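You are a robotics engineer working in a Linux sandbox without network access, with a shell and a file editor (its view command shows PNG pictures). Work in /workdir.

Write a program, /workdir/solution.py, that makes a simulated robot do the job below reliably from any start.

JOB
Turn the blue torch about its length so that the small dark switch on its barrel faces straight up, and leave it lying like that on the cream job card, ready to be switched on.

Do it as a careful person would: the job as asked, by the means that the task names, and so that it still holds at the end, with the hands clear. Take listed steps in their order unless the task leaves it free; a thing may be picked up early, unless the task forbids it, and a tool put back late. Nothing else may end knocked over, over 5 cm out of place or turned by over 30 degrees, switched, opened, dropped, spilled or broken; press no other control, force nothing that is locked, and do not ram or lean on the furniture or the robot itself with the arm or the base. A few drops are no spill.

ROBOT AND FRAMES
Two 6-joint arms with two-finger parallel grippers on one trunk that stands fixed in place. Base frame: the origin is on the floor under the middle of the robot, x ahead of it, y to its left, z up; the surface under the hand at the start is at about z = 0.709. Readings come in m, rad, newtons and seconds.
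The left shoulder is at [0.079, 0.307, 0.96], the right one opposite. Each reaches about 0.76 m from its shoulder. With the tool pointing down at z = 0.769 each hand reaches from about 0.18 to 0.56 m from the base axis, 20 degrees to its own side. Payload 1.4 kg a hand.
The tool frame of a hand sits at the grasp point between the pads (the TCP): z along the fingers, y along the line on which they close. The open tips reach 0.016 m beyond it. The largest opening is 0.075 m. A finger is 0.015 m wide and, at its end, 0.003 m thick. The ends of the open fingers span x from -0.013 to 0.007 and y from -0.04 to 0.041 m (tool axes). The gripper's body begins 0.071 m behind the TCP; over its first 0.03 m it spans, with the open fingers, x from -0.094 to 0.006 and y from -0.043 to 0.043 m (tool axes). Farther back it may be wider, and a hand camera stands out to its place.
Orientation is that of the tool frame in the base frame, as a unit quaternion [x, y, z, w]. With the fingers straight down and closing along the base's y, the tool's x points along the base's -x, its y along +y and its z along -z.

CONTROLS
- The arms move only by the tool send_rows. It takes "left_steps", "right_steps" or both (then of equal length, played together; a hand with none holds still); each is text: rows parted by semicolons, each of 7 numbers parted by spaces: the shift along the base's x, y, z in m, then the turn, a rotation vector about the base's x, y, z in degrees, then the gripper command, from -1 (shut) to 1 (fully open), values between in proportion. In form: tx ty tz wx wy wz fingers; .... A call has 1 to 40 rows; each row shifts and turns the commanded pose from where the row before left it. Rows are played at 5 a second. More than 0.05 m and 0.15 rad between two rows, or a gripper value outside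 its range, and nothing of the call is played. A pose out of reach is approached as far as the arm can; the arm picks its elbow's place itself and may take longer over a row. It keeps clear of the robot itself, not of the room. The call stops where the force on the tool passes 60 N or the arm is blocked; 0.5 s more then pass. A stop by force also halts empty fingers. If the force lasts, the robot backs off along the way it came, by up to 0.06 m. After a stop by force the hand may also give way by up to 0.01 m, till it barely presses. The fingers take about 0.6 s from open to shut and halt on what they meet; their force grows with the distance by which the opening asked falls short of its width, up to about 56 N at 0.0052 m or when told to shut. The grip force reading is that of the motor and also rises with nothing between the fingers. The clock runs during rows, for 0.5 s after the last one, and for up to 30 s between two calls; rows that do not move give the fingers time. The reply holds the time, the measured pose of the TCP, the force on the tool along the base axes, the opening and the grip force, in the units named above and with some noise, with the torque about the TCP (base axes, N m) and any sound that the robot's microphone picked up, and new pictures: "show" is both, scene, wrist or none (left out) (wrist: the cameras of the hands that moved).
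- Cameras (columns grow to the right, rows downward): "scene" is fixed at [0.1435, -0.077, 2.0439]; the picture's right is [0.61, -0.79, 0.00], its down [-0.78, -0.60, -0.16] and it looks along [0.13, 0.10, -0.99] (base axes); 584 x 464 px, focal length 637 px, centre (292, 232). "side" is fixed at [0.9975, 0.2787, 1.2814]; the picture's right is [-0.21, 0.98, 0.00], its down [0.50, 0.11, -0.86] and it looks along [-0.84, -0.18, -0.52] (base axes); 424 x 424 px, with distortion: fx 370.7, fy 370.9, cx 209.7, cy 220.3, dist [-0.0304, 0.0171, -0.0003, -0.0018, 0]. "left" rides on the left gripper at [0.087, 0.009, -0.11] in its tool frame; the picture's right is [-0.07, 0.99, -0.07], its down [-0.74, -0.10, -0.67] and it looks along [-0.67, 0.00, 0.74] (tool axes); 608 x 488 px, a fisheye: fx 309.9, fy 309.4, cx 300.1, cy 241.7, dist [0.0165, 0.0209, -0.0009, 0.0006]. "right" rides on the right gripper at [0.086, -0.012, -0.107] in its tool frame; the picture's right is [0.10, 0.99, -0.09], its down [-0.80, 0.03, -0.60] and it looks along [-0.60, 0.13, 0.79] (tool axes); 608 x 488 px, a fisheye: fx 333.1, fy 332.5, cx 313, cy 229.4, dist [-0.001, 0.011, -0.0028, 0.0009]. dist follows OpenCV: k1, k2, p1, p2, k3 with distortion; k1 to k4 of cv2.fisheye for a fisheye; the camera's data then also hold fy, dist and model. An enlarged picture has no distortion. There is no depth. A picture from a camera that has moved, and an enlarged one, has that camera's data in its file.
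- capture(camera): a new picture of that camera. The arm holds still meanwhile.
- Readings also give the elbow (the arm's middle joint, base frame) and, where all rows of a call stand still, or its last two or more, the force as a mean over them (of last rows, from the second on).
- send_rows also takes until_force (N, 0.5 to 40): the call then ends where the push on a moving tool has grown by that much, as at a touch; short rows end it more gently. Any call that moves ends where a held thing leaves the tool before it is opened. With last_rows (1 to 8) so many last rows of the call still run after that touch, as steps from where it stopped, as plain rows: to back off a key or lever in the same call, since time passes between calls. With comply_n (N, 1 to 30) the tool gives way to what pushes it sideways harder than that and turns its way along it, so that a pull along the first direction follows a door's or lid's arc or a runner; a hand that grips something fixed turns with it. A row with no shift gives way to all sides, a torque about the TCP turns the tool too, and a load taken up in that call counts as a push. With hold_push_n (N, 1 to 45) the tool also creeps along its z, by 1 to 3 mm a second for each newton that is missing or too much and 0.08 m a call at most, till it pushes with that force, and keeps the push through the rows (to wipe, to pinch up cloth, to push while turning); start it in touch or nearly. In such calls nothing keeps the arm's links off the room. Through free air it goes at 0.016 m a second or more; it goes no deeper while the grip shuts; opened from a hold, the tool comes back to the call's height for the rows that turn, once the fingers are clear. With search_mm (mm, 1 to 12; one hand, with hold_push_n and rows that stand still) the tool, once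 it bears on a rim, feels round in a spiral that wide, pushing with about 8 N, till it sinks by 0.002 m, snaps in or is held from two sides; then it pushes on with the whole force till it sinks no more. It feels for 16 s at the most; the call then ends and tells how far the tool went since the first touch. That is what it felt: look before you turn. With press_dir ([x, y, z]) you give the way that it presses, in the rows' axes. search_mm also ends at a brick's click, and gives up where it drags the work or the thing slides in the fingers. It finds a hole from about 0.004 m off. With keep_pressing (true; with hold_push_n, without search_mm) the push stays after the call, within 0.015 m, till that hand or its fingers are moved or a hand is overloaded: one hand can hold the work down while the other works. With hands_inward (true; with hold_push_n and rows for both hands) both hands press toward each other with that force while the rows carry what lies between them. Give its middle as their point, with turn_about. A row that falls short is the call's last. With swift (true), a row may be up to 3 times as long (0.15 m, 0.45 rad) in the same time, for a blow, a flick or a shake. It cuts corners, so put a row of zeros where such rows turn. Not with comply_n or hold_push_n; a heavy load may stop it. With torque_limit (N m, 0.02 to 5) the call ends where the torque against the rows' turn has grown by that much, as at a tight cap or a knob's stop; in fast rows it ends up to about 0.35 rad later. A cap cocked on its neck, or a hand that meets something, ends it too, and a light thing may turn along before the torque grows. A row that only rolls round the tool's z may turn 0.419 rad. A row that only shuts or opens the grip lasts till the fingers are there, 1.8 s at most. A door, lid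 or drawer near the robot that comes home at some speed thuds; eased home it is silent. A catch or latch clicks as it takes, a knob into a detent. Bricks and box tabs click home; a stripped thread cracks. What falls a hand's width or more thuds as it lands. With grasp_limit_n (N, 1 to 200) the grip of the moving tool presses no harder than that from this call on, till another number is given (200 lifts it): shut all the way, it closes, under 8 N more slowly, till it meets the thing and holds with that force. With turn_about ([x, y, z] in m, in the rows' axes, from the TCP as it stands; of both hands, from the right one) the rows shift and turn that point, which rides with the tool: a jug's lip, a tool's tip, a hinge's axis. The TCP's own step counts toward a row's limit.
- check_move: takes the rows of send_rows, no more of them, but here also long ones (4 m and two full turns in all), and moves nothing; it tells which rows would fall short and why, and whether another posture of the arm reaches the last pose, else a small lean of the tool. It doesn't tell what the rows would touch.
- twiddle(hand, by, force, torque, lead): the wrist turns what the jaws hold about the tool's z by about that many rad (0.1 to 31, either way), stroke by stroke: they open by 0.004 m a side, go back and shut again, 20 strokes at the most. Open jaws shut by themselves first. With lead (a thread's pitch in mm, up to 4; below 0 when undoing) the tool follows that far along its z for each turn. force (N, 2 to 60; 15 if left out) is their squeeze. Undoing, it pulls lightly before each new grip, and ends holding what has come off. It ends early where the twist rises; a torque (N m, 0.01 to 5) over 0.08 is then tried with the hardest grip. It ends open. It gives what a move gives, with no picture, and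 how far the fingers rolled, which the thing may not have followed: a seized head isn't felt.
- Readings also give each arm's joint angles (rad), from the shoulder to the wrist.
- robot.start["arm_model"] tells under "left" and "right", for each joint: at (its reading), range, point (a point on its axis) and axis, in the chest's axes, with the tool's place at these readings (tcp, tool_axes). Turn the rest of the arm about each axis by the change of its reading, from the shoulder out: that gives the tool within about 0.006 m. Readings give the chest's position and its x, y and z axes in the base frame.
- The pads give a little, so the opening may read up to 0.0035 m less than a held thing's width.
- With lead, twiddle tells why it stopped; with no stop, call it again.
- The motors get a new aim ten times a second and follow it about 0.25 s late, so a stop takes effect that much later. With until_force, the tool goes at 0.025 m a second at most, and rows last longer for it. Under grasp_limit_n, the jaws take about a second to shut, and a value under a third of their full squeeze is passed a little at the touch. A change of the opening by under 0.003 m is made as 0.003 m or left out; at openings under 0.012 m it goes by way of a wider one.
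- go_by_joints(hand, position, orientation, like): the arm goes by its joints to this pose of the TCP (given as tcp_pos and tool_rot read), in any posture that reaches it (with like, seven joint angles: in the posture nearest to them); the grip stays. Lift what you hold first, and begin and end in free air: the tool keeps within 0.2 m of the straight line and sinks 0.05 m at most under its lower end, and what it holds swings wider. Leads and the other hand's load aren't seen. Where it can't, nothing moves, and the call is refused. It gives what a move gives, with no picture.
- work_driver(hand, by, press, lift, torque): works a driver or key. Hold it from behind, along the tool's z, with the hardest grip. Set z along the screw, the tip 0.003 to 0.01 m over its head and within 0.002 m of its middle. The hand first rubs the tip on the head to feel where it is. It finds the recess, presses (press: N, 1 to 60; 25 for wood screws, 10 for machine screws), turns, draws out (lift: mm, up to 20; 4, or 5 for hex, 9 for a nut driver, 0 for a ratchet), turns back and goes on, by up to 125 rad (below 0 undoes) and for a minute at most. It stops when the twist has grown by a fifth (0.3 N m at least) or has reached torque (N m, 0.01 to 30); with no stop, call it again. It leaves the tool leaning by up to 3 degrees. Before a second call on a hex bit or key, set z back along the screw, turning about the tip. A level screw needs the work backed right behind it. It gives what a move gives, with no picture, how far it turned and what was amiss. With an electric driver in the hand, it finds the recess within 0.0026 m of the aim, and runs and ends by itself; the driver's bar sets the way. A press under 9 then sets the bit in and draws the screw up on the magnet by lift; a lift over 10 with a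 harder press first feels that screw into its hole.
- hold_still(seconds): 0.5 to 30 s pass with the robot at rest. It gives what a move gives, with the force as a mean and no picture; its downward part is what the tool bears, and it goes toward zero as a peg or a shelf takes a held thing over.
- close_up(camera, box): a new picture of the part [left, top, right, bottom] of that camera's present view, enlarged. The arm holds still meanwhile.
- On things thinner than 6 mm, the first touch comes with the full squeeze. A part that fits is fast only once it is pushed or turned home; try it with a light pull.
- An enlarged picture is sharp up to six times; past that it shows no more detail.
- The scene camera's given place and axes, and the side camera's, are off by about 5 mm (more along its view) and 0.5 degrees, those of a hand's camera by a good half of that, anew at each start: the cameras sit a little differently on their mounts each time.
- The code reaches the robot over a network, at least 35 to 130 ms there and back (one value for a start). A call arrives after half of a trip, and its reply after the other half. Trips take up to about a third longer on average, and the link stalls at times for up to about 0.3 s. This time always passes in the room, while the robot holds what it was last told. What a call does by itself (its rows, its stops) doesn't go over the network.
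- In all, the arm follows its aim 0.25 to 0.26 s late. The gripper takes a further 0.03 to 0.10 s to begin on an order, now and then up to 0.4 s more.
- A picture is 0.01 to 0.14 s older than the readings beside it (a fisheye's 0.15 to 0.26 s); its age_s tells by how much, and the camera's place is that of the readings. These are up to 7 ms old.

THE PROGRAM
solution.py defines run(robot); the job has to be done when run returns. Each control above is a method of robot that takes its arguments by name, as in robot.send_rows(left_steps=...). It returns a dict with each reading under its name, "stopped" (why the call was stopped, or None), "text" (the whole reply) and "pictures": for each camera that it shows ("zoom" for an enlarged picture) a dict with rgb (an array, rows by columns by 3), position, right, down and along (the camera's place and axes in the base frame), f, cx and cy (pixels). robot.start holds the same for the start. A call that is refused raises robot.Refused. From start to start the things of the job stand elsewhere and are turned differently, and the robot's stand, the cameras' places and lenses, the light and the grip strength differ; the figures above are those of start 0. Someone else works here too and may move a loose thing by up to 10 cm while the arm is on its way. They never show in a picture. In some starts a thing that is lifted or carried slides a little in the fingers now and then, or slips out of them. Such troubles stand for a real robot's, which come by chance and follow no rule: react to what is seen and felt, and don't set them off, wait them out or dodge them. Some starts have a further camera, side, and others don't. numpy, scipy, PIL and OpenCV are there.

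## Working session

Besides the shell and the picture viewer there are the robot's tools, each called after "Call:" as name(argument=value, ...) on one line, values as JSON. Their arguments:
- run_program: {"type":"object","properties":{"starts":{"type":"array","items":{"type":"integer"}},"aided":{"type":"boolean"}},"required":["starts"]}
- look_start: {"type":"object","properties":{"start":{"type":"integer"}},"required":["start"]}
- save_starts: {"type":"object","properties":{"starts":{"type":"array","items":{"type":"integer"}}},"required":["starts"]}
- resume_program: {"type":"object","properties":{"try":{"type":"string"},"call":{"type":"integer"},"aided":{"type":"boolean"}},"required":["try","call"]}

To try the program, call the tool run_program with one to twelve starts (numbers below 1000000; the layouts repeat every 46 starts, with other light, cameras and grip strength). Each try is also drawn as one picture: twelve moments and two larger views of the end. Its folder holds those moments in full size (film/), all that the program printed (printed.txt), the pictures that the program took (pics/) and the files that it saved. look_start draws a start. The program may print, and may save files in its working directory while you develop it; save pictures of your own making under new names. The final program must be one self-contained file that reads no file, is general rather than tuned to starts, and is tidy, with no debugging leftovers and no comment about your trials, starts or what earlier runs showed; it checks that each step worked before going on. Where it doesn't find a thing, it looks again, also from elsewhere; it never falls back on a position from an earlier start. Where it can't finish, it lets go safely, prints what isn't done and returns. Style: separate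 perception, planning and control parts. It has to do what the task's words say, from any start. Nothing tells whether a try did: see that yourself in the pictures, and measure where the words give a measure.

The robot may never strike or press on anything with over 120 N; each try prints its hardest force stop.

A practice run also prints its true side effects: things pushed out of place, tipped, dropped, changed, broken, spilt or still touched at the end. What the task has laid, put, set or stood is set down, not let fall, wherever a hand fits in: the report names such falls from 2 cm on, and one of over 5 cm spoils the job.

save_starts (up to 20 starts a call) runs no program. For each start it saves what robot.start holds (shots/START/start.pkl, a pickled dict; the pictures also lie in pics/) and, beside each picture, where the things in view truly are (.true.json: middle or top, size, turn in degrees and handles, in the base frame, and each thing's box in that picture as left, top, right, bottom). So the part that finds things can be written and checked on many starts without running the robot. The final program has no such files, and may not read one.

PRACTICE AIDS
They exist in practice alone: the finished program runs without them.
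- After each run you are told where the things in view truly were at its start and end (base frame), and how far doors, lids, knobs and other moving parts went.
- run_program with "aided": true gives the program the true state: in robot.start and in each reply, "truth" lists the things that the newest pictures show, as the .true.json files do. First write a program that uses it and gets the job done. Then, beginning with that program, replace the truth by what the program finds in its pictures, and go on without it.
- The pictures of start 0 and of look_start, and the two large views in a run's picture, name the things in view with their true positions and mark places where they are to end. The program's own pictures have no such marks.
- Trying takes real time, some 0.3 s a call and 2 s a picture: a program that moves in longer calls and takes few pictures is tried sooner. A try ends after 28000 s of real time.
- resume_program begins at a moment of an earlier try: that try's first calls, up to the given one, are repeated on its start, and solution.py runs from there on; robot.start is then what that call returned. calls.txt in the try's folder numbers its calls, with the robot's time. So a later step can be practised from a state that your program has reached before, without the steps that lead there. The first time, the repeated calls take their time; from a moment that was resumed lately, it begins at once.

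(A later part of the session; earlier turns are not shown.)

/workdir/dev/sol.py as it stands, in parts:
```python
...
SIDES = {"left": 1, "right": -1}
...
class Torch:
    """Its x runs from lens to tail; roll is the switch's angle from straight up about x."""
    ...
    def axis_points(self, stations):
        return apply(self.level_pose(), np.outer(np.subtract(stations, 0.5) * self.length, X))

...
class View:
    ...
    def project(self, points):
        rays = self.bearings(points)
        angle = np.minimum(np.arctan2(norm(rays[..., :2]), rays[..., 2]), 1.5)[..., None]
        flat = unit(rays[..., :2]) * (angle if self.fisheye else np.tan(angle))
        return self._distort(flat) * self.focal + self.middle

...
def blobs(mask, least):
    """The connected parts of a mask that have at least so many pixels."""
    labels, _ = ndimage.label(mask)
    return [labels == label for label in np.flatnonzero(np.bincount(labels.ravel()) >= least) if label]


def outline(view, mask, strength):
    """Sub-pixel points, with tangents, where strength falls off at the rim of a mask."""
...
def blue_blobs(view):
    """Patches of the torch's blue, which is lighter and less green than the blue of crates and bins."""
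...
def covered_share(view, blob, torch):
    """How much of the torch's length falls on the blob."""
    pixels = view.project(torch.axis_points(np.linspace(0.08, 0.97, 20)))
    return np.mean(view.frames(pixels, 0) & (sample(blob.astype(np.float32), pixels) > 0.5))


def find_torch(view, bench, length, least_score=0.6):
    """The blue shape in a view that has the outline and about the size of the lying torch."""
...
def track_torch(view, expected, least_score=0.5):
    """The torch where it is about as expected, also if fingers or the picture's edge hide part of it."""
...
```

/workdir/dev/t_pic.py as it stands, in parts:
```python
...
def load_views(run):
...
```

```bash
cd /workdir; cat src/p2_planning.py src/p3_control.py
```

```text
# ======================================================================
# Planning
# ======================================================================

# The torch rests on one of ten flats, and the switch sits over the edge between two of them. With the switch
# straight up the torch stands on an edge, and it stays there only if it is chocked: its heel, the lowest point of
# the head, stands on the bench hard by the card, and the head leans a little on the card's edge.
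FLAT = 36 * DEG
BEST_REST = -FLAT / 2
HEEL = np.array([-0.26, 0, -0.132])
CHOCK_LEANS = np.array([-0.7, 3.1]) * DEG
CHOCK_TAIL_LIFT = 0.7 * DEG
CHOCK_CROSSINGS = np.array([20, 28, 36, 43]) * DEG
MOST_CHOCKS = 30
MOST_RESTS = 14
MOST_CARD_DRIFT = np.array([0.033, 20 * DEG])
MOST_LEAN = 27 * DEG
CARRY_HEIGHT = RIM_HEIGHT + 0.013
TURN_HEIGHT = 0.02

# Balls that cover the hand above its fingers, in the tool frame: (x, y, z, radius). The first is the camera.
HAND_BALLS = np.array([
    (0.09, 0, -0.125, 0.02), (0.04, 0, -0.13, 0.012), (-0.044, 0, -0.165, 0.055), (-0.044, 0, -0.24, 0.045),
    (-0.09, 0.04, -0.08, 0.02), (-0.09, -0.04, -0.08, 0.02), (-0.005, 0.04, -0.08, 0.018),
    (-0.005, -0.04, -0.08, 0.018), (-0.04, 0, -0.04, 0.02)])
WRIST, WRIST_BERTH = HAND_BALLS[2:3, :3], 0.095
SPINE = np.outer(np.array([0.08, 0.24, 0.5, 0.97]) - 0.5, X)
OPEN_TIPS = np.array([(0, 0.04, TIP_REACH), (0, -0.04, TIP_REACH)])


@dataclass(frozen=True)
class Part:
    """Where to hold the torch. Station and radius are in torch lengths; depths are of the fingertips past its axis."""
    station: float
    radius: float
    depth: float
    least_depth: float


WAIST = Part(0.46, 0.092, 0.0105, 0.003)
TAIL = Part(SWITCH_SPAN[1] + 0.1, 0.092, 0.0105, 0.003)
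HEAD = Part(0.17, 0.132, 0.009, -0.005)


@dataclass
class Placement:
    """pose is the torch's. A chock names the card's edge and the way, 1 or -1, that the torch rolls to lean on it."""
    pose: np.ndarray
    cost: float
    edge: int
    way: int


@dataclass
class Grasp:
    """pose is the hand's, in the torch's level frame; onward is the best placement that the grasp allows."""
    part: Part
    lean: float
    depth: float
    pose: np.ndarray
    cost: float
    onward: Placement


class History:
    """What has been tried so far, and how far that has pushed the card (x, y, yaw)."""

    def __init__(self):
        self.failed_grasps, self.chocks = Counter(), Counter()
        self.card_drift = np.zeros(3)
        self.rests_in_a_row = 0
        self.chock_leans = dict.fromkeys((1, -1), CHOCK_LEANS.mean())

    def note_topple(self, chock, roll):
        """Lean less after a chocked torch has toppled onto the card, and more after it has toppled away."""
        change = (-0.4 if roll * chock.way > 0 else 0.7) * DEG
        for way, share in ((chock.way, 1), (-chock.way, 0.5)):
            self.chock_leans[way] = np.clip(self.chock_leans[way] + share * change, *CHOCK_LEANS)

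    @property
    def laid_down(self):
        return self.rests_in_a_row + self.chocks.total() > 0

    @property
    def spent(self):
        """How much of the allowance for attempts and for pushing the card is used up."""
        drift = np.array([norm(self.card_drift[:2]), abs(self.card_drift[2])]) / MOST_CARD_DRIFT
        return max(self.chocks.total() / MOST_CHOCKS, self.rests_in_a_row / MOST_RESTS, *drift)


def hinge(shortfall):
    return np.maximum(shortfall, 0)


def roll_of(pose):
    return np.arctan2(pose[..., 2, 1], pose[..., 2, 2])


def nearest_rest(roll):
    return BEST_REST + np.round((roll - BEST_REST) / FLAT) * FLAT


def grid(*choices):
    return [column.ravel() for column in np.meshgrid(*choices, indexing="ij")]


def line(start, end, stride):
    """Poses at most stride metres and 3 * stride rad apart on the straight way to end, without start."""
    rotation = Rotation.from_matrix(end[:3, :3] @ start[:3, :3].T).as_rotvec()
    stretch = end[:3, 3] - start[:3, 3]
    share = np.linspace(0, 1, int(max(norm(stretch), norm(rotation) / 3) / stride) + 2)[1:]
    poses = turn(unit(rotation), share * norm(rotation)) @ start
    poses[:, :3, 3] = start[:3, 3] + np.outer(share, stretch)
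    return poses


def upward(pose):
    """The way up in the plane of a hand's fingers."""
    across = pose[..., :3, 1]
    return unit(Z - across * across[..., 2:])


def raised(pose, height):
    return shift(*np.moveaxis(upward(pose) * height, -1, 0)) @ pose


def hover(pose):
    """Where the hand's camera sees the whole torch that the hand holds at pose."""
    return raised(pose, 0.055) @ shift(z=-0.025)


class Planner:
    """Chooses poses for one arm. Poses are true ones; joint angles are as the arm reads them."""

    def __init__(self, arm, survey, history):
        self.arm, self.survey, self.history = arm, survey, history
        self.sign = SIDES[arm.side]
        self.obstacles, self.bumps = None, []
        self.random = np.random.default_rng(0)

    def joints_for(self, pose):
        return self.arm.solve(pose) - self.survey.joint_offsets(self.arm.side)

    def pose_at(self, joints):
        return self.arm.pose(joints + self.survey.joint_offsets(self.arm.side))

    def slack(self, pose):
        joints = self.arm.solve(pose)
        return np.minimum(self.arm.slack(joints - self.survey.joint_offsets(self.arm.side)),
                          self.arm.slack(joints) + 0.15)

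    def room(self, pose):
        """Least distance of the hand from the bench and the robot itself."""
        centres = apply(pose, HAND_BALLS[:, :3])
        x, y, z = np.moveaxis(centres, -1, 0)
        base = self.arm.points[0]
        beam = np.maximum(x - base[0] - 0.095, z - self.arm.points[1, 2] + 0.095)
        shoulder = np.hypot(x - base[0], y - base[1]) - 0.07
        return (np.min([z - self.survey.bench, beam, shoulder, x - base[0]], axis=0) - HAND_BALLS[:, 3]).min(-1)

    def clearance(self, pose):
        """Least distance of the hand from what may stand on the bench."""
        return (self.obstacles.distance(apply(pose, HAND_BALLS[:, :3])) - HAND_BALLS[:, 3]).min(-1)

    def free_air(self, pose):
        """Least distance of hand and open fingers from anything, wherever on the bench the torch may lie."""
        tips = apply(pose, OPEN_TIPS)
        under_tips = np.minimum(self.obstacles.distance(tips), tips[..., 2] - self.survey.bench - 0.06)
        return np.min([self.room(pose), self.clearance(pose), under_tips.min(-1)], axis=0)

    def effort(self, pose):
        """Cost of working at a pose and above it; infinite where the arm can't."""
        slack = np.min([self.slack(stop) for stop in (pose, hover(pose), shift(z=CARRY_HEIGHT) @ pose)], axis=0)
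        room = np.minimum(self.room(pose), self.room(hover(pose)))
        cost = 6 * hinge(0.25 - slack) + 120 * hinge(0.015 - self.clearance(pose)) + 100 * hinge(0.025 - room)
        wrist = apply(pose, WRIST)
        cost += 800 * hinge(WRIST_BERTH - self.obstacles.distance(wrist))[..., 0]
        for bump in self.bumps:
            cost += 800 * hinge(0.035 - norm(wrist - apply(bump, WRIST)))[..., 0]
        return np.where((slack > 0.015) & (room > 0.006), cost, np.inf)

    def route(self, start, end):
        """Joint waypoints on a short curve to end that keeps clear of things."""
        if self.obstacles is None:
            return [end]
        bulges = self.random.normal(size=(200, 6)) * np.outer(np.linspace(0, 1, 200), [0.1, 0.4, 0.4, 0.4, 0.1, 0])
        share = np.linspace(0, 1, 25)[:, None, None]
        joints = start + share * (end - start) + 4 * share * (1 - share) * bulges
        danger = 300 * hinge(0.045 - self.free_air(self.pose_at(joints))) + 100 * hinge(0.03 - self.arm.slack(joints))
        costs = (norm(np.diff(joints, axis=0)) * (1 + danger[1:] ** 2)).sum(0)
        return joints[1:, costs.argmin()]

    def reach(self, pose):
        return norm((pose[:3, 3] - self.arm.points[0])[:2])

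    def _inward(self, pose):
        return unit((self.arm.points[0] - pose[:3, 3]) * [1, 1, 0])

    def way_down(self, pose):
        """The direction in which to aim the soft arm so that it presses straight down when it meets the bench."""
        return unit(np.clip(2.5 * self.reach(pose) - 0.5, 0, 0.9) * self._inward(pose) - Z)

    def way_up(self, pose):
        """Poses that take the fingers off the torch, drawn back toward the shoulder where the arm is too short."""
        pulls = shift(*np.outer(self._inward(pose), np.arange(0, 0.04, 0.004)))
        options = pulls @ np.array([raised(pose, 0.03), hover(pose)])[:, None]
        return options[[0, 1], np.minimum(self.slack(options), 0).argmax(1)]

    def _about_base(self, radius, bearing, height, pitch, lean=0.0, spin=0.0):
        base = shift(*self.arm.points[0, :2]) @ turn(Z, bearing) @ shift(radius, 0, height)
        return base @ turn(Y, -pitch) @ turn(X, lean) @ turn(Z, spin) @ FINGERS_DOWN

    def lookouts(self):
        """High postures near the shoulder from which the hand's camera sweeps the bench; the first is for parking."""
        radius, bearing, rise, pitch = np.transpose([
            (0.21, 23, 0.04, 0), (0.3, -25, 0.1, 30), (0.25, -35, 0.06, 8), (0.26, -65, 0.08, 15)])
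        height = self.arm.points[1, 2] + rise
        return self.arm.solve(self._about_base(radius, self.sign * bearing * DEG, height, pitch * DEG))

    def viewpoint(self, card, torch, earlier, least_height):
        """Joint angles, unlike the earlier ones, at which the hand's camera sees the card and if it can the torch."""
        toward = angle_about(Z, X, card.centre - self.arm.points[0])
        low = [0.2, toward - 0.6, self.survey.bench + least_height, -0.2, -0.55, -1.5]
        high = [0.6, toward + 0.6, self.survey.bench + 0.32, 1.0, 0.55, 1.5]
        poses = self._about_base(*self.random.uniform(low, high, (20000, 6)).T)
        outward = self.sign * poses[:, 1, 3]
        safe = (self.slack(poses) > 0.12) & (self.free_air(poses) > 0.04) & (outward > -0.12) & (outward < 0.38)
        poses = np.concatenate([poses[safe], self.pose_at(self.lookouts())])
        joints = self.joints_for(poses)
        novelty = np.min([norm(joints - other) for other in earlier], axis=0)
        framing = 12 * np.minimum(self._view_margin(poses, card.landmarks()), least_height)
        framing += 0.5 * (self._view_margin(poses, torch.landmarks()) > 0.12)
        return joints[np.argmax(np.minimum(novelty, 1.5) + framing - 4 * norm(poses[:, :3, 3] - card.centre))]

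    @staticmethod
    def _view_margin(poses, points):
        """Least angle by which points stay inside the hand camera's picture and clear of the gripper."""
        x, y, z = np.moveaxis(unit(apply(np.linalg.inv(poses), points) - HAND_BALLS[0, :3]), -1, 0)
        down, aside = np.arctan2(-x, z), abs(np.arcsin(y))
        past_gripper = np.maximum(0.6 - down, aside - 0.75 * down + 0.1)
        return np.min([down + 0.02, 0.8 - aside, past_gripper], axis=0).min(-1)

    def lies_open(self, torch, card):
        """Whether no tray's wall can be in the fingers' way."""
        barrel = torch.axis_points([WAIST.station, TAIL.station])
        return card.margin(barrel).min() > 0 or self.obstacles.free_radius(barrel).min() > 0.04

    def grasps(self, torch, card):
        """Grasps from which the torch can be put down again, best first.

        Leaning by half a flat at taking and the other way at putting down rolls the torch on by one flat.
        Beside a wall only upright fingers fit round the barrel, and only leaning ones get at the head.
        """
        torch = replace(torch, roll=nearest_rest(torch.roll))
        if self.lies_open(torch, card):
            barrel_costs, head_costs = (0, 0.3), (14, 14)
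        else:
            barrel_costs, head_costs = (0, 22), (26, 14)
        flip, pitch = grid([0, np.pi], np.arange(-10, 56, 4) * DEG)
        grasps = []
        for lean in (0, -FLAT / 2, FLAT / 2):
            switch_at_finger = abs(np.cos(torch.roll - lean)) < np.sin(42 * DEG)
            for part, part_costs in ((TAIL if switch_at_finger else WAIST, barrel_costs), (HEAD, head_costs)):
                depth = part.depth - 0.01 * abs(lean)
                poses = (shift((part.station - 0.5) * torch.length) @ turn(X, lean) @ turn(Z, flip) @ turn(Y, -pitch)
                         @ FINGERS_DOWN @ shift(z=depth / np.cos(pitch) - TIP_REACH))
                costs = self.effort(torch.level_pose() @ poses) + flip / 2 + abs(pitch - 18 * DEG)
                costs += part_costs[lean != 0] + 5 * self.history.failed_grasps[part, lean]
                for pose, cost in zip(poses[np.isfinite(costs)], costs[np.isfinite(costs)]):
                    for onward in self.placements(turn(X, -torch.roll) @ pose, torch, card, 1):
                        grasps.append(Grasp(part, lean, depth, pose, cost + onward.cost, onward))
        return sorted(grasps, key=lambda grasp: grasp.cost)

    def placements(self, hold, torch, card, count):
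        """So many of the best ways to put the torch down. hold is the hand's pose in the torch's frame."""
        upright = -angle_about(X, Z, -hold[:3, 2])
        options = [self._rests(upright, torch, card)]
        if abs(upright) < MOST_LEAN and self.history.laid_down and self.history.spent < 1:
            options.append(self._chocks(upright, torch, card))
        poses, costs, kinds = map(np.concatenate, zip(*options))
        roll = roll_of(poses)
        next_grasp = poses @ turn(X, np.copysign(FLAT / 2, roll) - roll + upright) @ hold
        swing = abs(angle_about(Z, torch.pose()[:3, 0], poses[:, :3, 0]))
        costs += np.where(swing < 100 * DEG, 0.3 * swing, np.inf) + 25 * norm((poses[:, :3, 3] - card.centre)[:, :2])
        costs += self.effort(poses @ hold) + np.minimum(self.effort(next_grasp) / 2, 3)
        costs += 300 * hinge(0.025 - self.obstacles.free_radius(apply(poses, SPINE * torch.length))).sum(-1)
        return [Placement(poses[i], costs[i], *kinds[i]) for i in np.argsort(costs)[:count] if np.isfinite(costs[i])]

    def _rests(self, upright, torch, card):
        """Poses on a flat: on the card or, for the other arm to go on from, between the arms."""
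        rests = nearest_rest(upright) + FLAT * np.array([-1, 0, 1])
        along, aside = grid(np.array([-0.22, -0.15, -0.09, -0.04, 0.05]) * torch.length, [0, -0.02, 0.02])
        roll, swing = grid(rests[abs(rests - upright) < MOST_LEAN], np.arange(-90, 91, 10) * DEG)
        heading = turn(Z, torch.yaw + swing)
        on_card = shift(*card.centre) @ heading @ shift(along, aside)[:, None]
        between_arms = shift(*grid([0.35, 0.5], [-0.08, -0.02]), card.centre[2])[:, None] @ heading
        poses = (np.concatenate([on_card, between_arms]) @ shift(z=RESTING_HEIGHT * torch.length)
                 @ turn(Y, RESTING_PITCH) @ turn(X, roll))
        overhang = hinge(0.012 - card.margin(apply(poses, SPINE * torch.length)))
        wanted = BEST_REST if self.history.spent >= 1 else 0
        costs = 20 + np.minimum(overhang @ [10, 150, 900, 100], 40) + 12 * abs(wrap(roll - wanted)) / FLAT
        return poses.reshape(-1, 4, 4), costs.ravel(), np.zeros((costs.size, 2), int)

    def _chocks(self, upright, torch, card):
        """Poses with the switch up, the heel at an edge of the card and the barrel over the card."""
        edge, way, crossing, along = grid([-1, 1], [-1, 1], CHOCK_CROSSINGS, [-0.025, -0.012, 0, 0.012])
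        heel, roll = HEEL * torch.length, [index * self.history.chock_leans[index] for index in way]
        across = -card.size[1] / 2 - heel[0] * np.sin(crossing)
        poses = (card.pose() @ turn(Z, edge * np.pi / 2) @ shift(across, way * along, RESTING_HEIGHT * torch.length)
                 @ turn(Z, way * (np.pi / 2 - crossing)) @ turn(Y, RESTING_PITCH)
                 @ turn(Y, -CHOCK_TAIL_LIFT, heel) @ turn(X, roll, heel))
        off_middle = abs(along + heel[0] * np.cos(crossing))
        drift = self.history.card_drift
        drifted = np.column_stack([card.inward(edge)[:, :2] @ drift[:2], way * drift[2]]) / MOST_CARD_DRIFT
        costs = drifted @ [3, 2] + 0.3 * np.array([self.history.chocks[self.arm.side, index] for index in edge])
        costs += 100 * abs(across) + 100 * hinge(off_middle - 0.035) + 8 * (abs(upright) > FLAT / 3)
        return poses, np.where(off_middle < card.size[0] / 2 - 0.01, costs, np.inf), np.column_stack([edge, way])


# ======================================================================
# Control
# ======================================================================

GRIP_FORCE = 40
JOINT_FRICTION = np.array([0.1, 0.65, 0.4, 0.2, 0.25, 0.15]) * DEG
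JOINT_STIFFNESS = np.array([80, 80, 80, 10, 10, 10])
FRICTION_ONSET = 0.6 * DEG
TRIM_GAIN = 0.6
MOST_TRIM = 4 * DEG
SHOULDER = np.eye(6)[1]
LIFT_OFF = 0.006
LOAD_WEIGHT = 2
CREEP_STEP = 0.004
DRAG_STEP = 0.0015
DRAG_FORCE = 3
TOUCH_FORCE = 5


class Setback(Exception):
    """A step did not work; the job looks again and retries."""


class Hand:
    """Moves one arm.

    Its soft joints stop short of their aim. So each is aimed ahead in the way it is heading,
    and a trim takes up what the tool still misses its goal by.
    """

    def __init__(self, robot, planner):
        self.robot, self.planner = robot, planner
        self.arm, self.side = planner.arm, planner.arm.side
        self.opening, self.heading = FULL_OPENING, np.zeros(6)
        self.standoff = 0.0
        self._read(robot.start)
        self._aim_where_it_is()

    @property
    def pose(self):
        return self.planner.pose_at(self.joints)

    @property
    def miss(self):
        return (self.planner.pose_at(self.goal) - self.pose)[:3, 3]

    def _read(self, reply):
        rotation = Rotation.from_quat(reply[f"{self.side}_tool_rot"])
        self.joints = self.arm.solve(make_pose(reply[f"{self.side}_tcp_pos"], rotation))
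        self.width = reply[f"{self.side}_grip_width"]
        self.support = reply[f"{self.side}_ft_force"][2]

    def _aim_where_it_is(self):
        self.goal, self.trim = self.joints, np.zeros(6)
        self.aim = self.arm.pose(self.joints + JOINT_FRICTION * self.heading)

    def _rows(self, aims):
        aims = np.array([self.aim, *aims])
        rotations = Rotation.from_matrix(aims[:, :3, :3])
        turns = (rotations[1:] * rotations[:-1].inv()).as_rotvec(degrees=True)
        fingers = np.full(len(turns), 2 * self.opening / FULL_OPENING - 1)
        rows = np.column_stack([np.diff(aims[:, :3, 3], axis=0), turns, fingers])
        return {f"{self.side}_steps": "; ".join(" ".join(f"{value:.6f}" for value in row) for row in rows)}

    def _send(self, aims, **options):
        for first in range(0, len(aims), 40):
            batch = aims[first:first + 40]
            reply = self.robot.send_rows(**self._rows(batch), **options)
            self._read(reply)
            self.aim = self.arm.pose(self.joints) if reply["stopped"] else batch[-1]
            if bumped := "leant on" in reply["text"]:
                self.planner.bumps.append(self.pose)
            if reply["stopped"] or bumped:
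                self.goal, self.trim, self.heading = self.joints, np.zeros(6), np.zeros(6)
                raise Setback(f"the {self.side} arm stopped: {reply['stopped'] or 'it touched something'}")

    def _follow(self, waypoints, pace, trim):
        """Ease through joint waypoints at about pace rad a row while the trim changes to the given one."""
        waypoints = np.vstack([self.goal, waypoints])
        distance = np.append(0, np.cumsum(abs(np.diff(waypoints, axis=0)).max(1) + 1e-6))
        aims = [self.aim]
        for share in np.sin(np.linspace(0, np.pi / 2, int(distance[-1] / pace) + 3)[1:]) ** 2:
            joints = np.array([np.interp(share * distance[-1], distance, angles) for angles in waypoints.T])
            self.heading = np.clip(self.heading + (joints - self.goal) / FRICTION_ONSET, -1, 1)
            self.goal = joints
            ahead = JOINT_FRICTION * self.heading + self.trim + share * (trim - self.trim)
            aims.extend(line(aims[-1], self.arm.pose(np.clip(joints + ahead, *self.arm.limits.T)), 0.045))
        self.trim = trim
        self._send([*aims[1:], aims[-1]])

    def _trim_for(self, force, point):
        """The trim with which a point, given in the tool frame, exerts a force."""
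        return force @ self.arm.jacobian(self.goal, point) / JOINT_STIFFNESS

    def can_reach(self, poses):
        reply = self.robot.check_move(**self._rows(self.arm.pose(self.planner.joints_for(np.array(poses)))))
        return f"{self.side} hand would fall short" not in reply

    def travel(self, joints):
        self._follow(self.planner.route(self.goal, joints), 0.085, np.zeros(6))
        miss = norm(self.miss)
        self._aim_where_it_is()
        if miss > 0.05:
            raise Setback(f"the {self.side} arm did not get where it was sent")

    def glide(self, *poses):
        poses = np.array(poses)
        if self.planner.slack(poses).min() < min(self.planner.slack(self.pose), 0) - 0.05:
            raise Setback(f"the {self.side} arm can't follow its path")
        trim = self.trim + TRIM_GAIN * np.linalg.pinv(self.arm.jacobian(self.goal)) @ self.miss
        self._follow(self.planner.joints_for(poses), 0.04, np.clip(trim, -MOST_TRIM, MOST_TRIM))

    def settle(self, pose, tolerance):
        """Go to a pose till the miss along each of the tool's axes is within tolerance."""
        for _ in range(6):
            self.glide(pose)
            if (abs(self.miss @ pose[:3, :3]) < tolerance).all():
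                return

    def creep(self, pose, direction):
        """Go to a pose along a direction in short steps; gives the distance left where something holds the hand up."""
        def left():
            return (pose - self.pose)[:3, 3] @ direction

        def strain():
            return (self.aim - self.arm.pose(self.joints + JOINT_FRICTION * self.heading))[:3, 3] @ direction

        most_strain = 0.004 + 0.03 * self.planner.reach(pose) ** 2
        asked, strains = left(), [strain()]
        for _ in range(int(asked / CREEP_STEP) + 6):
            asked = max(asked - CREEP_STEP, 0)
            self.glide(shift(*(-asked * direction)) @ pose)
            held_up = left() - asked > 0.002 and strain() - np.median(strains) > most_strain
            if held_up or left() < 0.0015:
                break
            strains.append(strain())
        return left()

    def drag(self, start, end, point, far_enough=lambda: False):
        """Press a point of the load, given in the tool frame, on the bench and slide it along."""
        way = unit((end - start)[:3, 3])
        trim = self.trim + self._trim_for(DRAG_FORCE * (0.3 * way - Z), point)
        for pose in [start, *line(start, end, DRAG_STEP)]:
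            self._follow([self.planner.joints_for(pose)], 0.04, trim)
            lag = apply(pose - self.pose, point[None])[0]
            if (end - pose)[:3, 3] @ way + lag @ way < 0 or far_enough():
                break
            error = self.planner.joints_for(shift(z=-lag[2]) @ pose) - self.joints
            trim = np.clip(trim + TRIM_GAIN * error, -2 * MOST_TRIM, 2 * MOST_TRIM)

    def lift_off(self):
        """Take the load's weight, then rise by the shoulder alone: it lags most, and the other joints would drag the load."""
        height, step = self.pose[2, 3], LIFT_OFF / self.planner.reach(self.pose) * SHOULDER
        goal, trim = self.goal - step, self.trim + self._trim_for(LOAD_WEIGHT * Z, np.zeros(3))
        for steps in range(10):
            self._follow([goal], 0.04, trim - steps * step)
            if self.pose[2, 3] - height > 0.8 * LIFT_OFF:
                break

    def relax(self):
        """Stop pressing on whatever the hand touches."""
        self.goal, self.heading = self.joints, np.zeros(6)
        self._follow([self.goal], 0.04, np.zeros(6))

    def back_off(self, left):
        """If the fingertips bear on the bench so far short of their goal, lift them off and stay higher from now on."""
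        if self.support > TOUCH_FORCE:
            self.standoff = min(self.standoff + left + 0.002, 0.004)
            self.relax()
            self.glide(raised(self.pose, 0.002))

    def open_to(self, opening):
        self.opening = min(opening, FULL_OPENING)
        self._send([self.aim] * 2)

    def shut(self):
        self.opening = 0.0
        self._send([self.aim] * 4, grasp_limit_n=GRIP_FORCE)
```

```bash
cd /workdir; cat dev/hooks.py dev/t_pic.py dev/t_dbg.py dev/build.sh
```

```text
# ---- practice logging (not part of the program)
import pickle as _pk, traceback as _tb, time as _time, sys as _sys
np.set_printoptions(precision=4, suppress=True, linewidth=200)
_run = run
_S = dict(truth={}, clock=0, views=[], moves=[], job=None, reply=None)
_OPT = dict(noside=True, real=3000)
def _mm(v): return str(np.round(np.asarray(v) * 1e3, 1))
def _dg(v): return str(np.round(np.asarray(v) / DEG, 1))
def _note(r):
    for t in r.get('truth', []): _S['truth'][t['name']] = t
    _S['clock'] = r.get('clock', _S['clock'])
class _Robot:
    def __init__(s, robot):
        s.r = robot; s.start = dict(robot.start); s.Refused = robot.Refused; _note(s.start)
        if _OPT.get('noside'): s.start['pictures'] = {k: v for k, v in s.start['pictures'].items() if k != 'side'}
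    def __getattr__(s, n):
        def f(**kw):
            if _time.time() - _S.setdefault('t0', _time.time()) > _OPT.get('real', 1500): raise KeyboardInterrupt('real time guard')
            r = getattr(s.r, n)(**kw); _note(r)
            if n == 'send_rows': _S['reply'] = r
            ex = [l for l in r['text'].split('\n') if not l.startswith(('left_', 'right_', 'chest', 'clock')) and 'joints allow' not in l]
            if n != 'capture' and (r['stopped'] or ex) and ex != ['every row is in reach']: print('   !', n, r['stopped'], str(ex)[:220])
            return r
        return f
def _wrap(cls, name, after):
    old = getattr(cls, name)
    def new(s, *a, **k):
        out = old(s, *a, **k); after(s, out, *a, **k); return out
    setattr(cls, name, new)
DEBUG = []
_fit = fit_torch
def fit_torch(*a):
    o = _fit(*a); DEBUG.append(o); return o
_ta = Survey._try_adding
def _tadd(s, view, found, unmoved):
    m = s.misfit; o = _ta(s, view, found, unmoved); print("  add", view.camera, list(found), unmoved, o and round(s.misfit - m, 1)); return o
Survey._try_adding = _tadd
def _terr(t):
    T = _S['truth'].get('torch'); s = f"{np.round(t.centre, 3)} yaw {t.yaw / DEG:.1f} pitch {t.pitch / DEG:.1f} roll {t.roll / DEG:.1f}"
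    if T: s += f" | err {_mm(t.centre - T['centre'])} {wrap(t.yaw - (T['yaw'] + 180) * DEG) / DEG:.1f} tilt {T['tilt']}"
    return s
def _v(s, out, camera, picture, joints=None):
    s.n = len(_S['views']); j = _S['job']
    for d in _S['views']:
        if 'view' in d and not any(d['view'] is v for v, _ in j.survey.sightings): d['pose'] = d.pop('view').pose
    if s.n > _OPT.get('keep', 90): picture = None
    _S['views'].append(dict(camera=camera, picture=picture, joints=joints, truth=dict(_S['truth']), view=s, by=_sys._getframe(3).f_code.co_name,
                            torch=j.torch and vars(j.torch), card=j.card and vars(j.card), bench=j.survey.bench, width=j.hands[camera].width if camera in SIDES else 0))
_wrap(View, '__init__', _v)
_wrap(Job, '__init__', lambda s, o, r: _S.update(job=s))
_wrap(Job, 'note_torch', lambda s, o, t, v: print(f"[{_S['clock']:.0f}] v{v[-1].n if v else ''} {v[-1].camera if v else ''} torch", _terr(s.torch), '' if s.switch_seen else 'unseen', f'sc {DEBUG[-1][1]:.2f}' if DEBUG else ''))
def _c(s, o, v):
    T = _S['truth'].get('job card'); print(f"      v{v.n} {v.camera} card {o}", np.round(s.card.centre, 3), _dg(s.card.yaw), f"| err {_mm(s.card.centre - T['centre'])}" if T else '')
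_wrap(Job, 'spot_card', _c)
def _a(s, o):
    T = _S['truth']; V = s.survey.values
    print('survey bench %.4f L %.4f' % (s.survey.bench, s.survey.length), s.card.size, *([f"| err card {_mm(s.card.centre - T['job card']['centre'])} size {_mm(s.card.size - T['job card']['size'][:2])} L {s.survey.length / T['torch']['size'][0]:.3f}"] if 'job card' in T else []))
    for h in s.calibrated: print('  ', h, _dg(V[h]), _mm(V['mount', h][:3]), _dg(V['mount', h][3:]))
_wrap(Job, 'adopt_survey', _a)
_wrap(Job, 'choose_grasp', lambda s, g: print(f"grasp {s.hand.side} pitch {np.arcsin(g.pose[0, 2]) / DEG:.0f} lean {g.lean / DEG:.0f} flip {g.pose[0, 0] > 0} at {g.part.station:.2f} cost {g.cost:.1f} open {s.hand.planner.lies_open(s.torch, s.card)}"))
_wrap(Job, 'watch_load', lambda s, h, h0: print('      hold', _mm(h[:3, 3] - h0[:3, 3]), 'aside %.1f' % ((np.linalg.inv(h) @ [h[0, 3], 0, 0, 1])[1] * 1e3), 'turn', _dg(Rotation.from_matrix(h[:3, :3] @ h0[:3, :3].T).as_rotvec())))
def _f(s): return f"F {_S['reply'][s.side + '_ft_force']} w {s.width:.4f}"
_wrap(Hand, 'settle', lambda s, o, p, *a, **k: print('      settle', _mm(s.pose[:3, 3] - p[:3, 3]), _f(s)))
_wrap(Hand, 'creep', lambda s, o, p, *a, **k: print('      creep', _mm(s.pose[:3, 3] - p[:3, 3]), _f(s), _S['truth'].get('torch', {}).get('foot_top_z', '')))
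_wrap(Hand, 'shut', lambda s, o: print('      shut %.3f L' % (s.width / _S['job'].torch.length), _f(s)))
_wrap(Job, 'choose_placement', lambda s, o, h, ht: print(f"  place edge {o[0].edge or None} way {o[0].way} cost {o[0].cost:.1f}", _terr(Torch.at(o[0].pose, s.torch.length)).split('|')[0]))
_wrap(Hand, 'drag', lambda s, o, a, b, p, *k: print('      drag' if k else '      slide', _mm(apply(s.pose - b, p[None])[0]), _f(s), 'tilt', _S['truth'].get('torch', {}).get('tilt', '')))
_wrap(Hand, 'relax', lambda s, o: print('      relax', _f(s), 'tilt', _S['truth'].get('torch', {}).get('tilt', '')))
_tc = track_card
def track_card(v, c):
    o = _tc(v, c); f = _sys._getframe(1)
    if f.f_code.co_name == 'card_gives_way':
        l = f.f_locals; T = _S['truth'].get('job card'); h = apply(l['placement'].pose, l['heel'])
        print('      give at %.1f seen %s true %s' % ((l['hand'].pose - l['at_edge'])[:3, 3] @ l['inward'] * 1e3, o and '%.1f' % (-o.margin(h)[0] * 1e3), T and '%.1f' % ((T['centre'] - c.centre) @ l['inward'] * 1e3)))
    return o
_wrap(Job, 'unclasp', lambda s, o: print('      open tilt', _S['truth'].get('torch', {}).get('tilt', ''), 'jump', _mm((_S['moves'][-1]['pose'] - _S['moves'][-2]['pose'])[:3, 3] @ s.hand.pose[:3, :3])))
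_send = Hand._send
def _logsend(s, aims, **k):
    m = dict(side=s.side, q0=s.joints, aim0=s.arm.solve(s.aim), aims=s.arm.solve(np.array(aims)), opening=s.opening, by=[_sys._getframe(i).f_code.co_name for i in (1, 2, 3)])
    try: _send(s, aims, **k)
    finally: _S['moves'].append(dict(m, q1=s.joints, width=s.width, F=_S['reply'][s.side + '_ft_force'], clock=_S['clock'], pose=s.pose, torch=_S['truth'].get('torch'), card=_S['truth'].get('job card')))
Hand._send = _logsend
def run(robot):
    t0 = _time.process_time()
    try: _run(_Robot(robot))
    except BaseException: _tb.print_exc(file=_sys.stdout)
    for v in _S['views']:
        if 'view' in v: v['pose'] = v.pop('view').pose
    j = _S['job']
    _pk.dump(dict(start=robot.start, views=_S['views'], moves=_S['moves'], values={k: v for k, v in j.survey.values.items() if not isinstance(k, View)}), open('log.pkl', 'wb'))
    print('clock', _S['clock'], 'cpu %.0f' % (_time.process_time() - t0), 'real %.0f' % (_time.time() - _S['t0']), 'views', len(_S['views']), 'moves', len(_S['moves']))
    print(' ' * 2500)
MOST_ROUNDS = min(MOST_ROUNDS, _OPT.get('rounds', 99))
import pickle,glob,json,re,cv2
from sol import *
def load_views(run):
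    d=f'/workdir/runs/{run.replace(":","_start")}';L=pickle.load(open(d+'/log.pkl','rb'))
    F=sorted((f for f in glob.glob(d+'/pics/*.png') if not f.split('/')[-1].startswith('000')),key=lambda f:int(f.split('/')[-1].split('_')[0]))
    def view(n):
        v=L['views'][n];p=v['picture']
        if p is None:
            p=dict(L['start']['pictures'][v['camera']],rgb=cv2.imread(F[n])[...,::-1].copy());assert v['camera'] in F[n]
        V=View(v['camera'],p,v['joints']);V.pose=v['pose'];V.rgb=p['rgb'];V.log=v
        return V
    return L,view
import sys,pickle,numpy as np,cv2
from sol import *
run,s=sys.argv[1].split(':');L=pickle.load(open(f'/workdir/runs/{run}_start{s}/log.pkl','rb'))
ims=[]
for n in map(int,sys.argv[2:]):
    v=L['views'][n];V=View(v['camera'],v['picture']);V.pose=v['pose'];im=v['picture']['rgb'][...,::-1].copy()
    T=v['truth'].get('job card');b=T['centre'][2] if T else v['bench']
    c,w=find_card(V,b,np.array(USUAL_CARD),.3)
    if c is not None:
        cv2.polylines(im,[V.project(c).astype(np.int32)],True,(0,255,0) if w else (0,0,255),1);print(n,v['camera'],w,Card.between(c).size)
    else: print(n,v['camera'],None)
    ims.append(cv2.resize(im,(500,400)))
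while len(ims)%2: ims.append(ims[0]*0)
cv2.imwrite('d.png',np.vstack([np.hstack(ims[i:i+2]) for i in range(0,len(ims),2)]))
#!/bin/bash
# build.sh [hooks]
cd /workdir && cat src/p[0-9]_*.py > dev/sol.py
if [ -n "$1" ]; then cat dev/sol.py dev/$1.py > solution.py; fi
```

```bash
cd /workdir/dev; ./build.sh; python - <<'E'
import cv2,numpy as np
d='/workdir/runs/035_start66/pics/'
ims=[cv2.resize(cv2.imread(d+f),(608,488)) for f in ('126_right.png','129_scene.png','132_right.png','121_left.png')]
cv2.imwrite('d.png',np.vstack([np.hstack(ims[:2]),np.hstack(ims[2:])]))
E
```

```text
(no output)
```

View /workdir/dev/d.png

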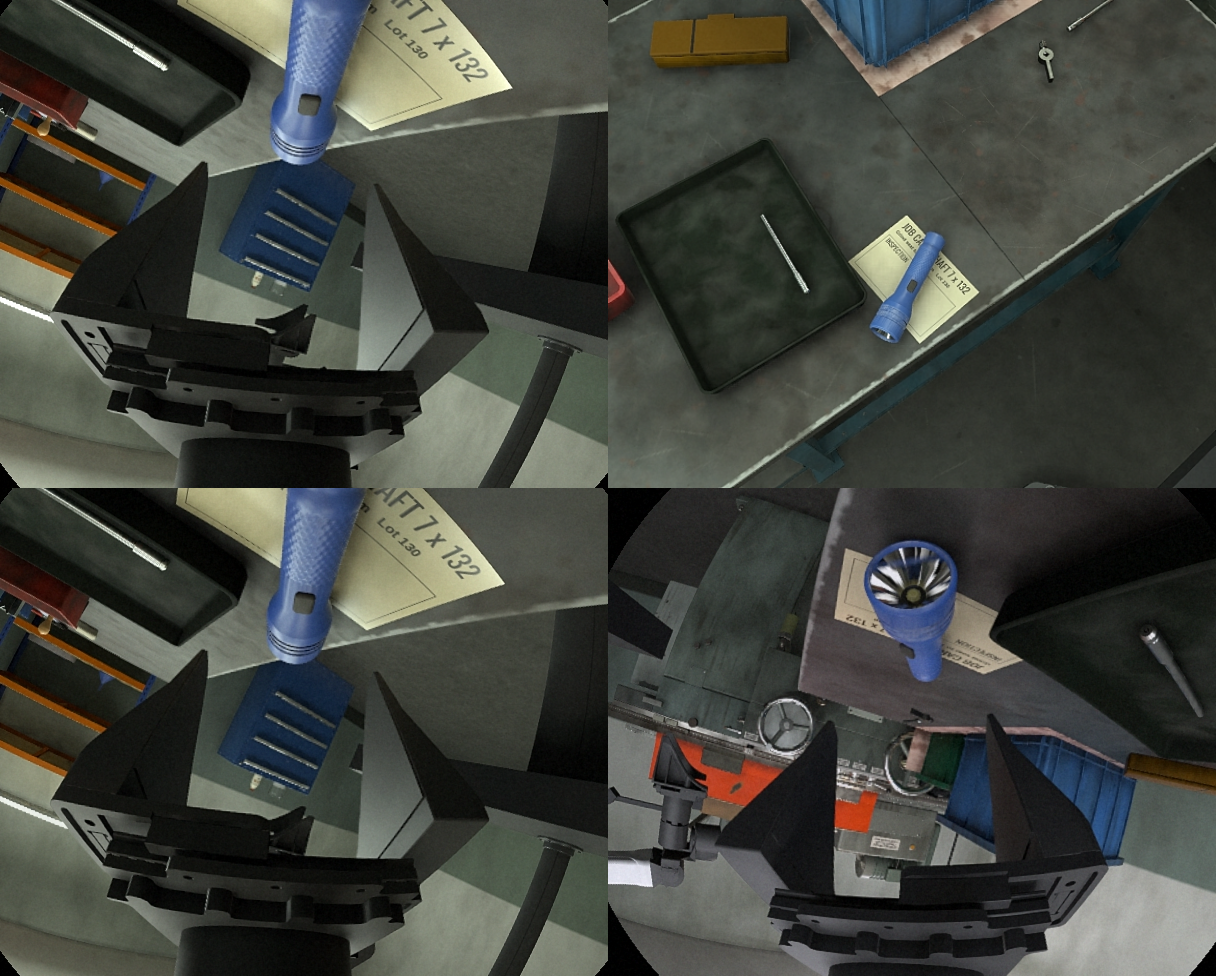

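```bash
cd /workdir/dev; cat > t_x.py <<'E'
from t_pic import *
import sol
L,view=load_views('035:66')
_f=sol.fit_torch
def f(*a):
    o=_f(*a);print('  fit',np.round(o[0].centre,3),round(o[1],2),len(a[1]));return o
sol.fit_torch=f
ims=[]
for n in (20,22):
    V=view(n);exp=Torch(**V.log['torch']);print(n,V.camera,exp, V.log['truth']['torch']['centre'])
    print(track_torch(V,exp))
    im=V.rgb[...,::-1].copy()
    for b in blue_blobs(V):
        print(b.sum(),covered_share(V,b,exp))
        e,_=outline(V,b,V.blue)
        for p in e: cv2.circle(im,tuple(p.astype(int)),1,(0,255,0),-1)
    for p in V.project(exp.axis_points(np.linspace(0,1,21))): cv2.circle(im,tuple(p.astype(int)),2,(0,0,255),-1)
    ims.append(im)
    if n==20:
        for (x,y) in ((320,50),(300,140),(300,158),(280,140),(325,135),(300,180),(260,200),(330,190),(280,245)): print((x,y),[round(float(a[y,x]),2) for a in (V.blue,V.light,V.tint,V.teal)])
        ims.append(cv2.applyColorMap(np.clip(V.blue*120,0,255).astype(np.uint8),cv2.COLORMAP_JET))
        ims.append(cv2.applyColorMap(np.clip(V.teal*(V.tint>0.14)*400,0,255).astype(np.uint8),cv2.COLORMAP_JET))
cv2.imwrite('d.png',np.vstack([np.hstack(ims[:2]),np.hstack(ims[2:])]))
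E
python t_x.py
```

```text
20 right Torch(centre=array([ 0.58016197, -0.03584057,  0.81690436]), yaw=np.float64(-1.1716328964103164), pitch=np.float64(0.054051155729867566), length=np.float64(0.1683472772365519), roll=np.float64(0.34250529491851367)) [0.571, -0.027, 0.826]
  fit [ 0.577 -0.043  0.823] 0.24 128
  fit [ 0.578 -0.057  0.845] 0.15 128
None
21398 0.75
363 0.0
(320, 50) [0.88, 1.25, 0.25, 0.17]
(300, 140) [0.84, 1.36, 0.23, 0.15]
(300, 158) [0.76, 1.56, 0.19, 0.15]
(280, 140) [0.6, 1.34, 0.17, 0.15]
(325, 135) [0.82, 0.59, 0.39, 0.23]
(300, 180) [0.57, 0.35, 0.41, 0.34]
(260, 200) [0.51, 0.38, 0.37, 0.35]
(330, 190) [0.53, 0.34, 0.4, 0.32]
(280, 245) [0.11, 0.87, 0.05, 0.13]
22 right Torch(centre=array([ 0.57886609, -0.0376735 ,  0.81445049]), yaw=np.float64(-1.1832558341534907), pitch=np.float64(0.009052113572194903), length=np.float64(0.1683472772365519), roll=np.float64(0.36144275483054944)) [0.571, -0.027, 0.826]
  fit [ 0.574 -0.035  0.819] 0.45 134
  fit [ 0.577 -0.045  0.823] 0.35 130
None
22181 0.8
154 0.0
218 0.0
```

View /workdir/dev/d.png

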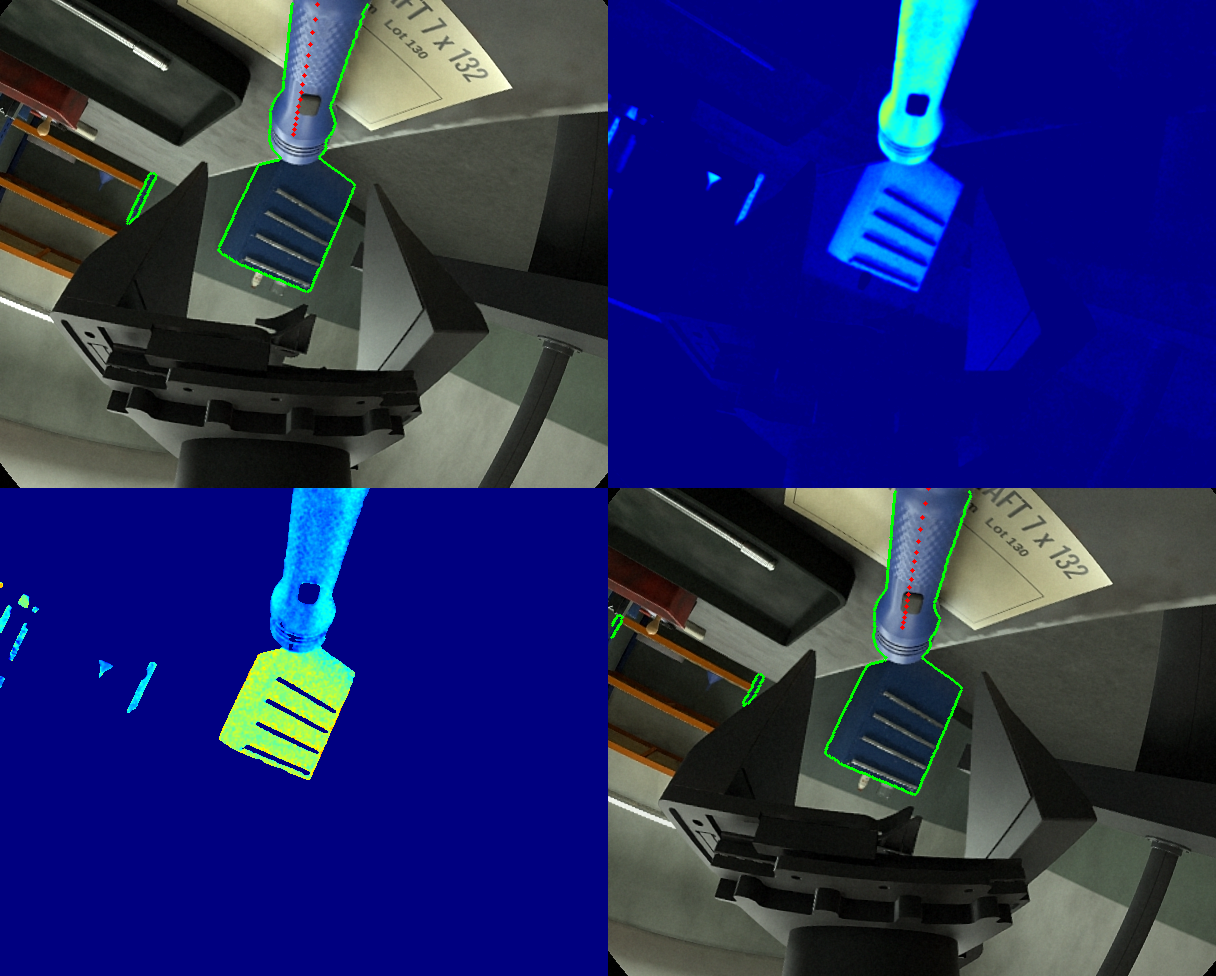

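```bash
cd /workdir/dev; cat > t_x.py <<'E'
from t_pic import *
import sol,sys
from multiprocessing import Pool
old=sol.blue_blobs
def new(view):
    for blob in blobs(ndimage.binary_opening((view.tint > 0.14) & (view.teal < 0.6) & (view.blue > 0.2)), 150):
        strength = np.percentile(view.blue[blob], 75)
        if strength > 0.5:
            greener = ndimage.binary_opening(blob & (view.teal > np.percentile(view.teal[blob], 15) + 0.13), iterations=3)
            bright = ndimage.binary_opening(blob & ~greener & (view.blue > 0.3 * strength))
            yield from blobs(ndimage.binary_fill_holes(ndimage.binary_closing(bright, iterations=2)), 150)
def one(run):
    L,view=load_views(run);out=[];N=0
    for n,v in enumerate(L['views'][:90]):
        if not v['torch'] or v['picture'] is None or v['by']=='card_gives_way': continue
        V=view(n);exp=Torch(**v['torch']);N+=1
        m=[np.any([b for b in f(V) if covered_share(V,b,exp)>0]+[np.zeros_like(V.blue,bool)],axis=0) for f in (old,new)]
        d=(m[0]^m[1]).sum()
        if d>10:
            r=[]
            for f in (old,new):
                sol.blue_blobs=f
                t=(track_torch(V,exp) if V.camera in SIDES else None) or find_torch(V,v['bench'],exp.length)
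                r.append(t)
            out.append(f"{run} v{n} {V.camera} {v['by']} px {m[0].sum()} diff {d} "+' '.join('None' if t is None else str(np.round((t.centre-exp.centre)*1e3,1)) for t in r))
    return out+[f'{run}: {N}']
runs=[r.split('/')[-1].replace('_start',':') for p in ('029','030','035') for r in sorted(glob.glob(f'/workdir/runs/{p}_*'))]
with Pool(2) as P:
    for o in P.imap(one,runs): print('\n'.join(o))
E
timeout 560 python t_x.py > a.txt; grep -c px a.txt; grep px a.txt | head -70
```

```text
78
029:25 v12 left calibrate px 47136 diff 25277 None [-0.6 -3.1 -1. ]
029:30 v25 left watch_load px 72662 diff 1439 None None
029:33 v17 right watch_load px 43809 diff 9161 None None
029:33 v21 right watch_load px 45036 diff 13192 [-2.6  4.7 11.1] None
029:33 v53 right watch_load px 45257 diff 26122 None None
029:34 v30 right hover_over_torch px 12919 diff 761 [-2.6 -1.4  0.4] [-2.6 -1.4  0.4]
030:33 v14 right watch_load px 44611 diff 8576 None None
030:33 v18 right watch_load px 30320 diff 1072 [-3.5  3.6 12.6] [-3.7  3.5 13.1]
030:33 v36 right watch_load px 29660 diff 4797 None [0.3 0.7 5.7]
030:33 v40 right watch_load px 31792 diff 4638 None [-2.5  5.4  6.4]
030:33 v42 right watch_load px 36520 diff 6789 None None
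030:33 v46 right watch_load px 33119 diff 4256 None None
030:33 v53 right watch_load px 48436 diff 16100 None None
030:33 v54 right watch_load px 45907 diff 13434 None None
030:33 v64 right watch_load px 31367 diff 1298 [-3.4  4.1 11.3] [-3.3  4.  11.1]
030:33 v65 right watch_load px 32547 diff 2572 [-3.5  5.3 12.4] None
030:33 v69 right watch_load px 43240 diff 9525 None None
030:33 v70 right watch_load px 32774 diff 3144 None None
030:33 v79 right watch_load px 31036 diff 2493 None None
030:33 v80 right watch_load px 31028 diff 3097 None None
030:33 v84 right watch_load px 32969 diff 2962 None None
030:33 v85 right watch_load px 32957 diff 4479 None [-0.4  6.4  6.2]
030:33 v89 right watch_load px 32050 diff 3662 None None
030:59 v23 left watch_load px 59143 diff 22502 None [-0.8 -0.2 -2.9]
030:59 v27 right watch_load px 24958 diff 1059 None [0.7 0.4 1.3]
030:59 v28 right watch_load px 26157 diff 1865 None [0.5 1.3 1.2]
030:59 v32 right watch_load px 21958 diff 1873 None [ 0.5  1.7 -1.3]
030:59 v33 right watch_load px 25434 diff 1524 None [-0.1  1.  -1.5]
030:60 v73 right watch_load px 34418 diff 239 None [2.2 3.8 0.7]
030:69 v14 right watch_load px 44185 diff 17132 None [ 0.1 -1.  -1.5]
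030:76 v32 left watch_load px 77946 diff 911 None None
030:79 v24 right watch_load px 41757 diff 5889 None None
030:79 v28 right watch_load px 40326 diff 9340 None [-1.8  0.6 -0.1]
030:81 v18 right watch_load px 100344 diff 17378 None None
030:81 v19 right watch_load px 94847 diff 1793 None None
030:81 v25 right watch_load px 31735 diff 3878 None None
030:81 v26 right watch_load px 43297 diff 2001 None None
030:81 v33 right watch_load px 29312 diff 6149 None None
030:81 v34 right watch_load px 33114 diff 358 None None
030:81 v40 right watch_load px 35643 diff 1237 None None
030:81 v41 right watch_load px 35387 diff 536 None None
030:81 v47 right watch_load px 37746 diff 1474 None None
035:106 v25 left watch_load px 16891 diff 30 None None
035:106 v26 left watch_load px 16608 diff 195 [10.   9.9  5.1] None
035:106 v58 right watch_load px 36124 diff 39 [-0.5  1.4 -0.4] [-0.5  1.4 -0.4]
035:106 v63 right put_down px 15384 diff 13 [-2.7 11.  -2.3] [-2.7 11.  -2.4]
035:106 v74 right put_down px 15738 diff 16 [-3.2 12.2 -0.7] [-3.1 12.2 -0.7]
035:106 v78 right watch_load px 36971 diff 59 [-0.9  1.2  0.8] [-0.9  1.1  0.8]
035:106 v84 right put_down px 15630 diff 22 [-2.6 10.9 -1.2] [-2.5 10.9 -1.2]
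035:106 v87 right watch_load px 40474 diff 39 [-1.2  2.4 -0. ] [-1.2  2.4  0. ]
035:47 v11 right watch_load px 28064 diff 3358 None [ 0.5 -0.2 -0.8]
035:47 v15 right watch_load px 28105 diff 3539 [-4.1  8.5 19.4] [-0.9  0.5  0.6]
035:47 v16 right watch_load px 24889 diff 3612 None [-0.9  0.2  0.5]
035:47 v20 right watch_load px 20201 diff 2719 None [-0.2  0.1  0.2]
035:47 v21 right watch_load px 18773 diff 2462 None [ 0.7  1.  -3.1]
035:47 v25 right watch_load px 20652 diff 2760 None [0.3 0.9 0.5]
035:47 v26 right watch_load px 21025 diff 3015 None [-0.1  0.7  0.1]
035:51 v15 left watch_load px 26068 diff 2430 None [ 0.4  0.4 -0.5]
035:51 v19 left watch_load px 25919 diff 1671 None [0.2 0.  0.1]
035:51 v20 left watch_load px 25420 diff 1593 None [0.1 0.4 0.2]
035:51 v28 left watch_load px 25749 diff 1748 None [-0.3  0.2  0.1]
035:51 v29 left watch_load px 25610 diff 1435 None [-0.7  0.4  0.4]
035:51 v38 left watch_load px 25801 diff 1967 None [-0.6  0.2  0.4]
035:51 v39 left watch_load px 25664 diff 1671 None [-0.5  0.5  0.5]
035:51 v48 left watch_load px 26250 diff 2120 None [ 0.5 -0.1  1.3]
035:51 v49 left watch_load px 26094 diff 2086 None [ 0.7 -0.3  1.1]
035:66 v20 right hover_over_torch px 21398 diff 10907 None None
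035:66 v22 right hover_over_torch px 22181 diff 10930 None [-5.3  4.6  4. ]
035:66 v24 right hover_over_torch px 22216 diff 11242 None [-6.1  6.4  4. ]
035:66 v26 right hover_over_torch px 22090 diff 11088 None [-6.1  8.1  2.3]
```

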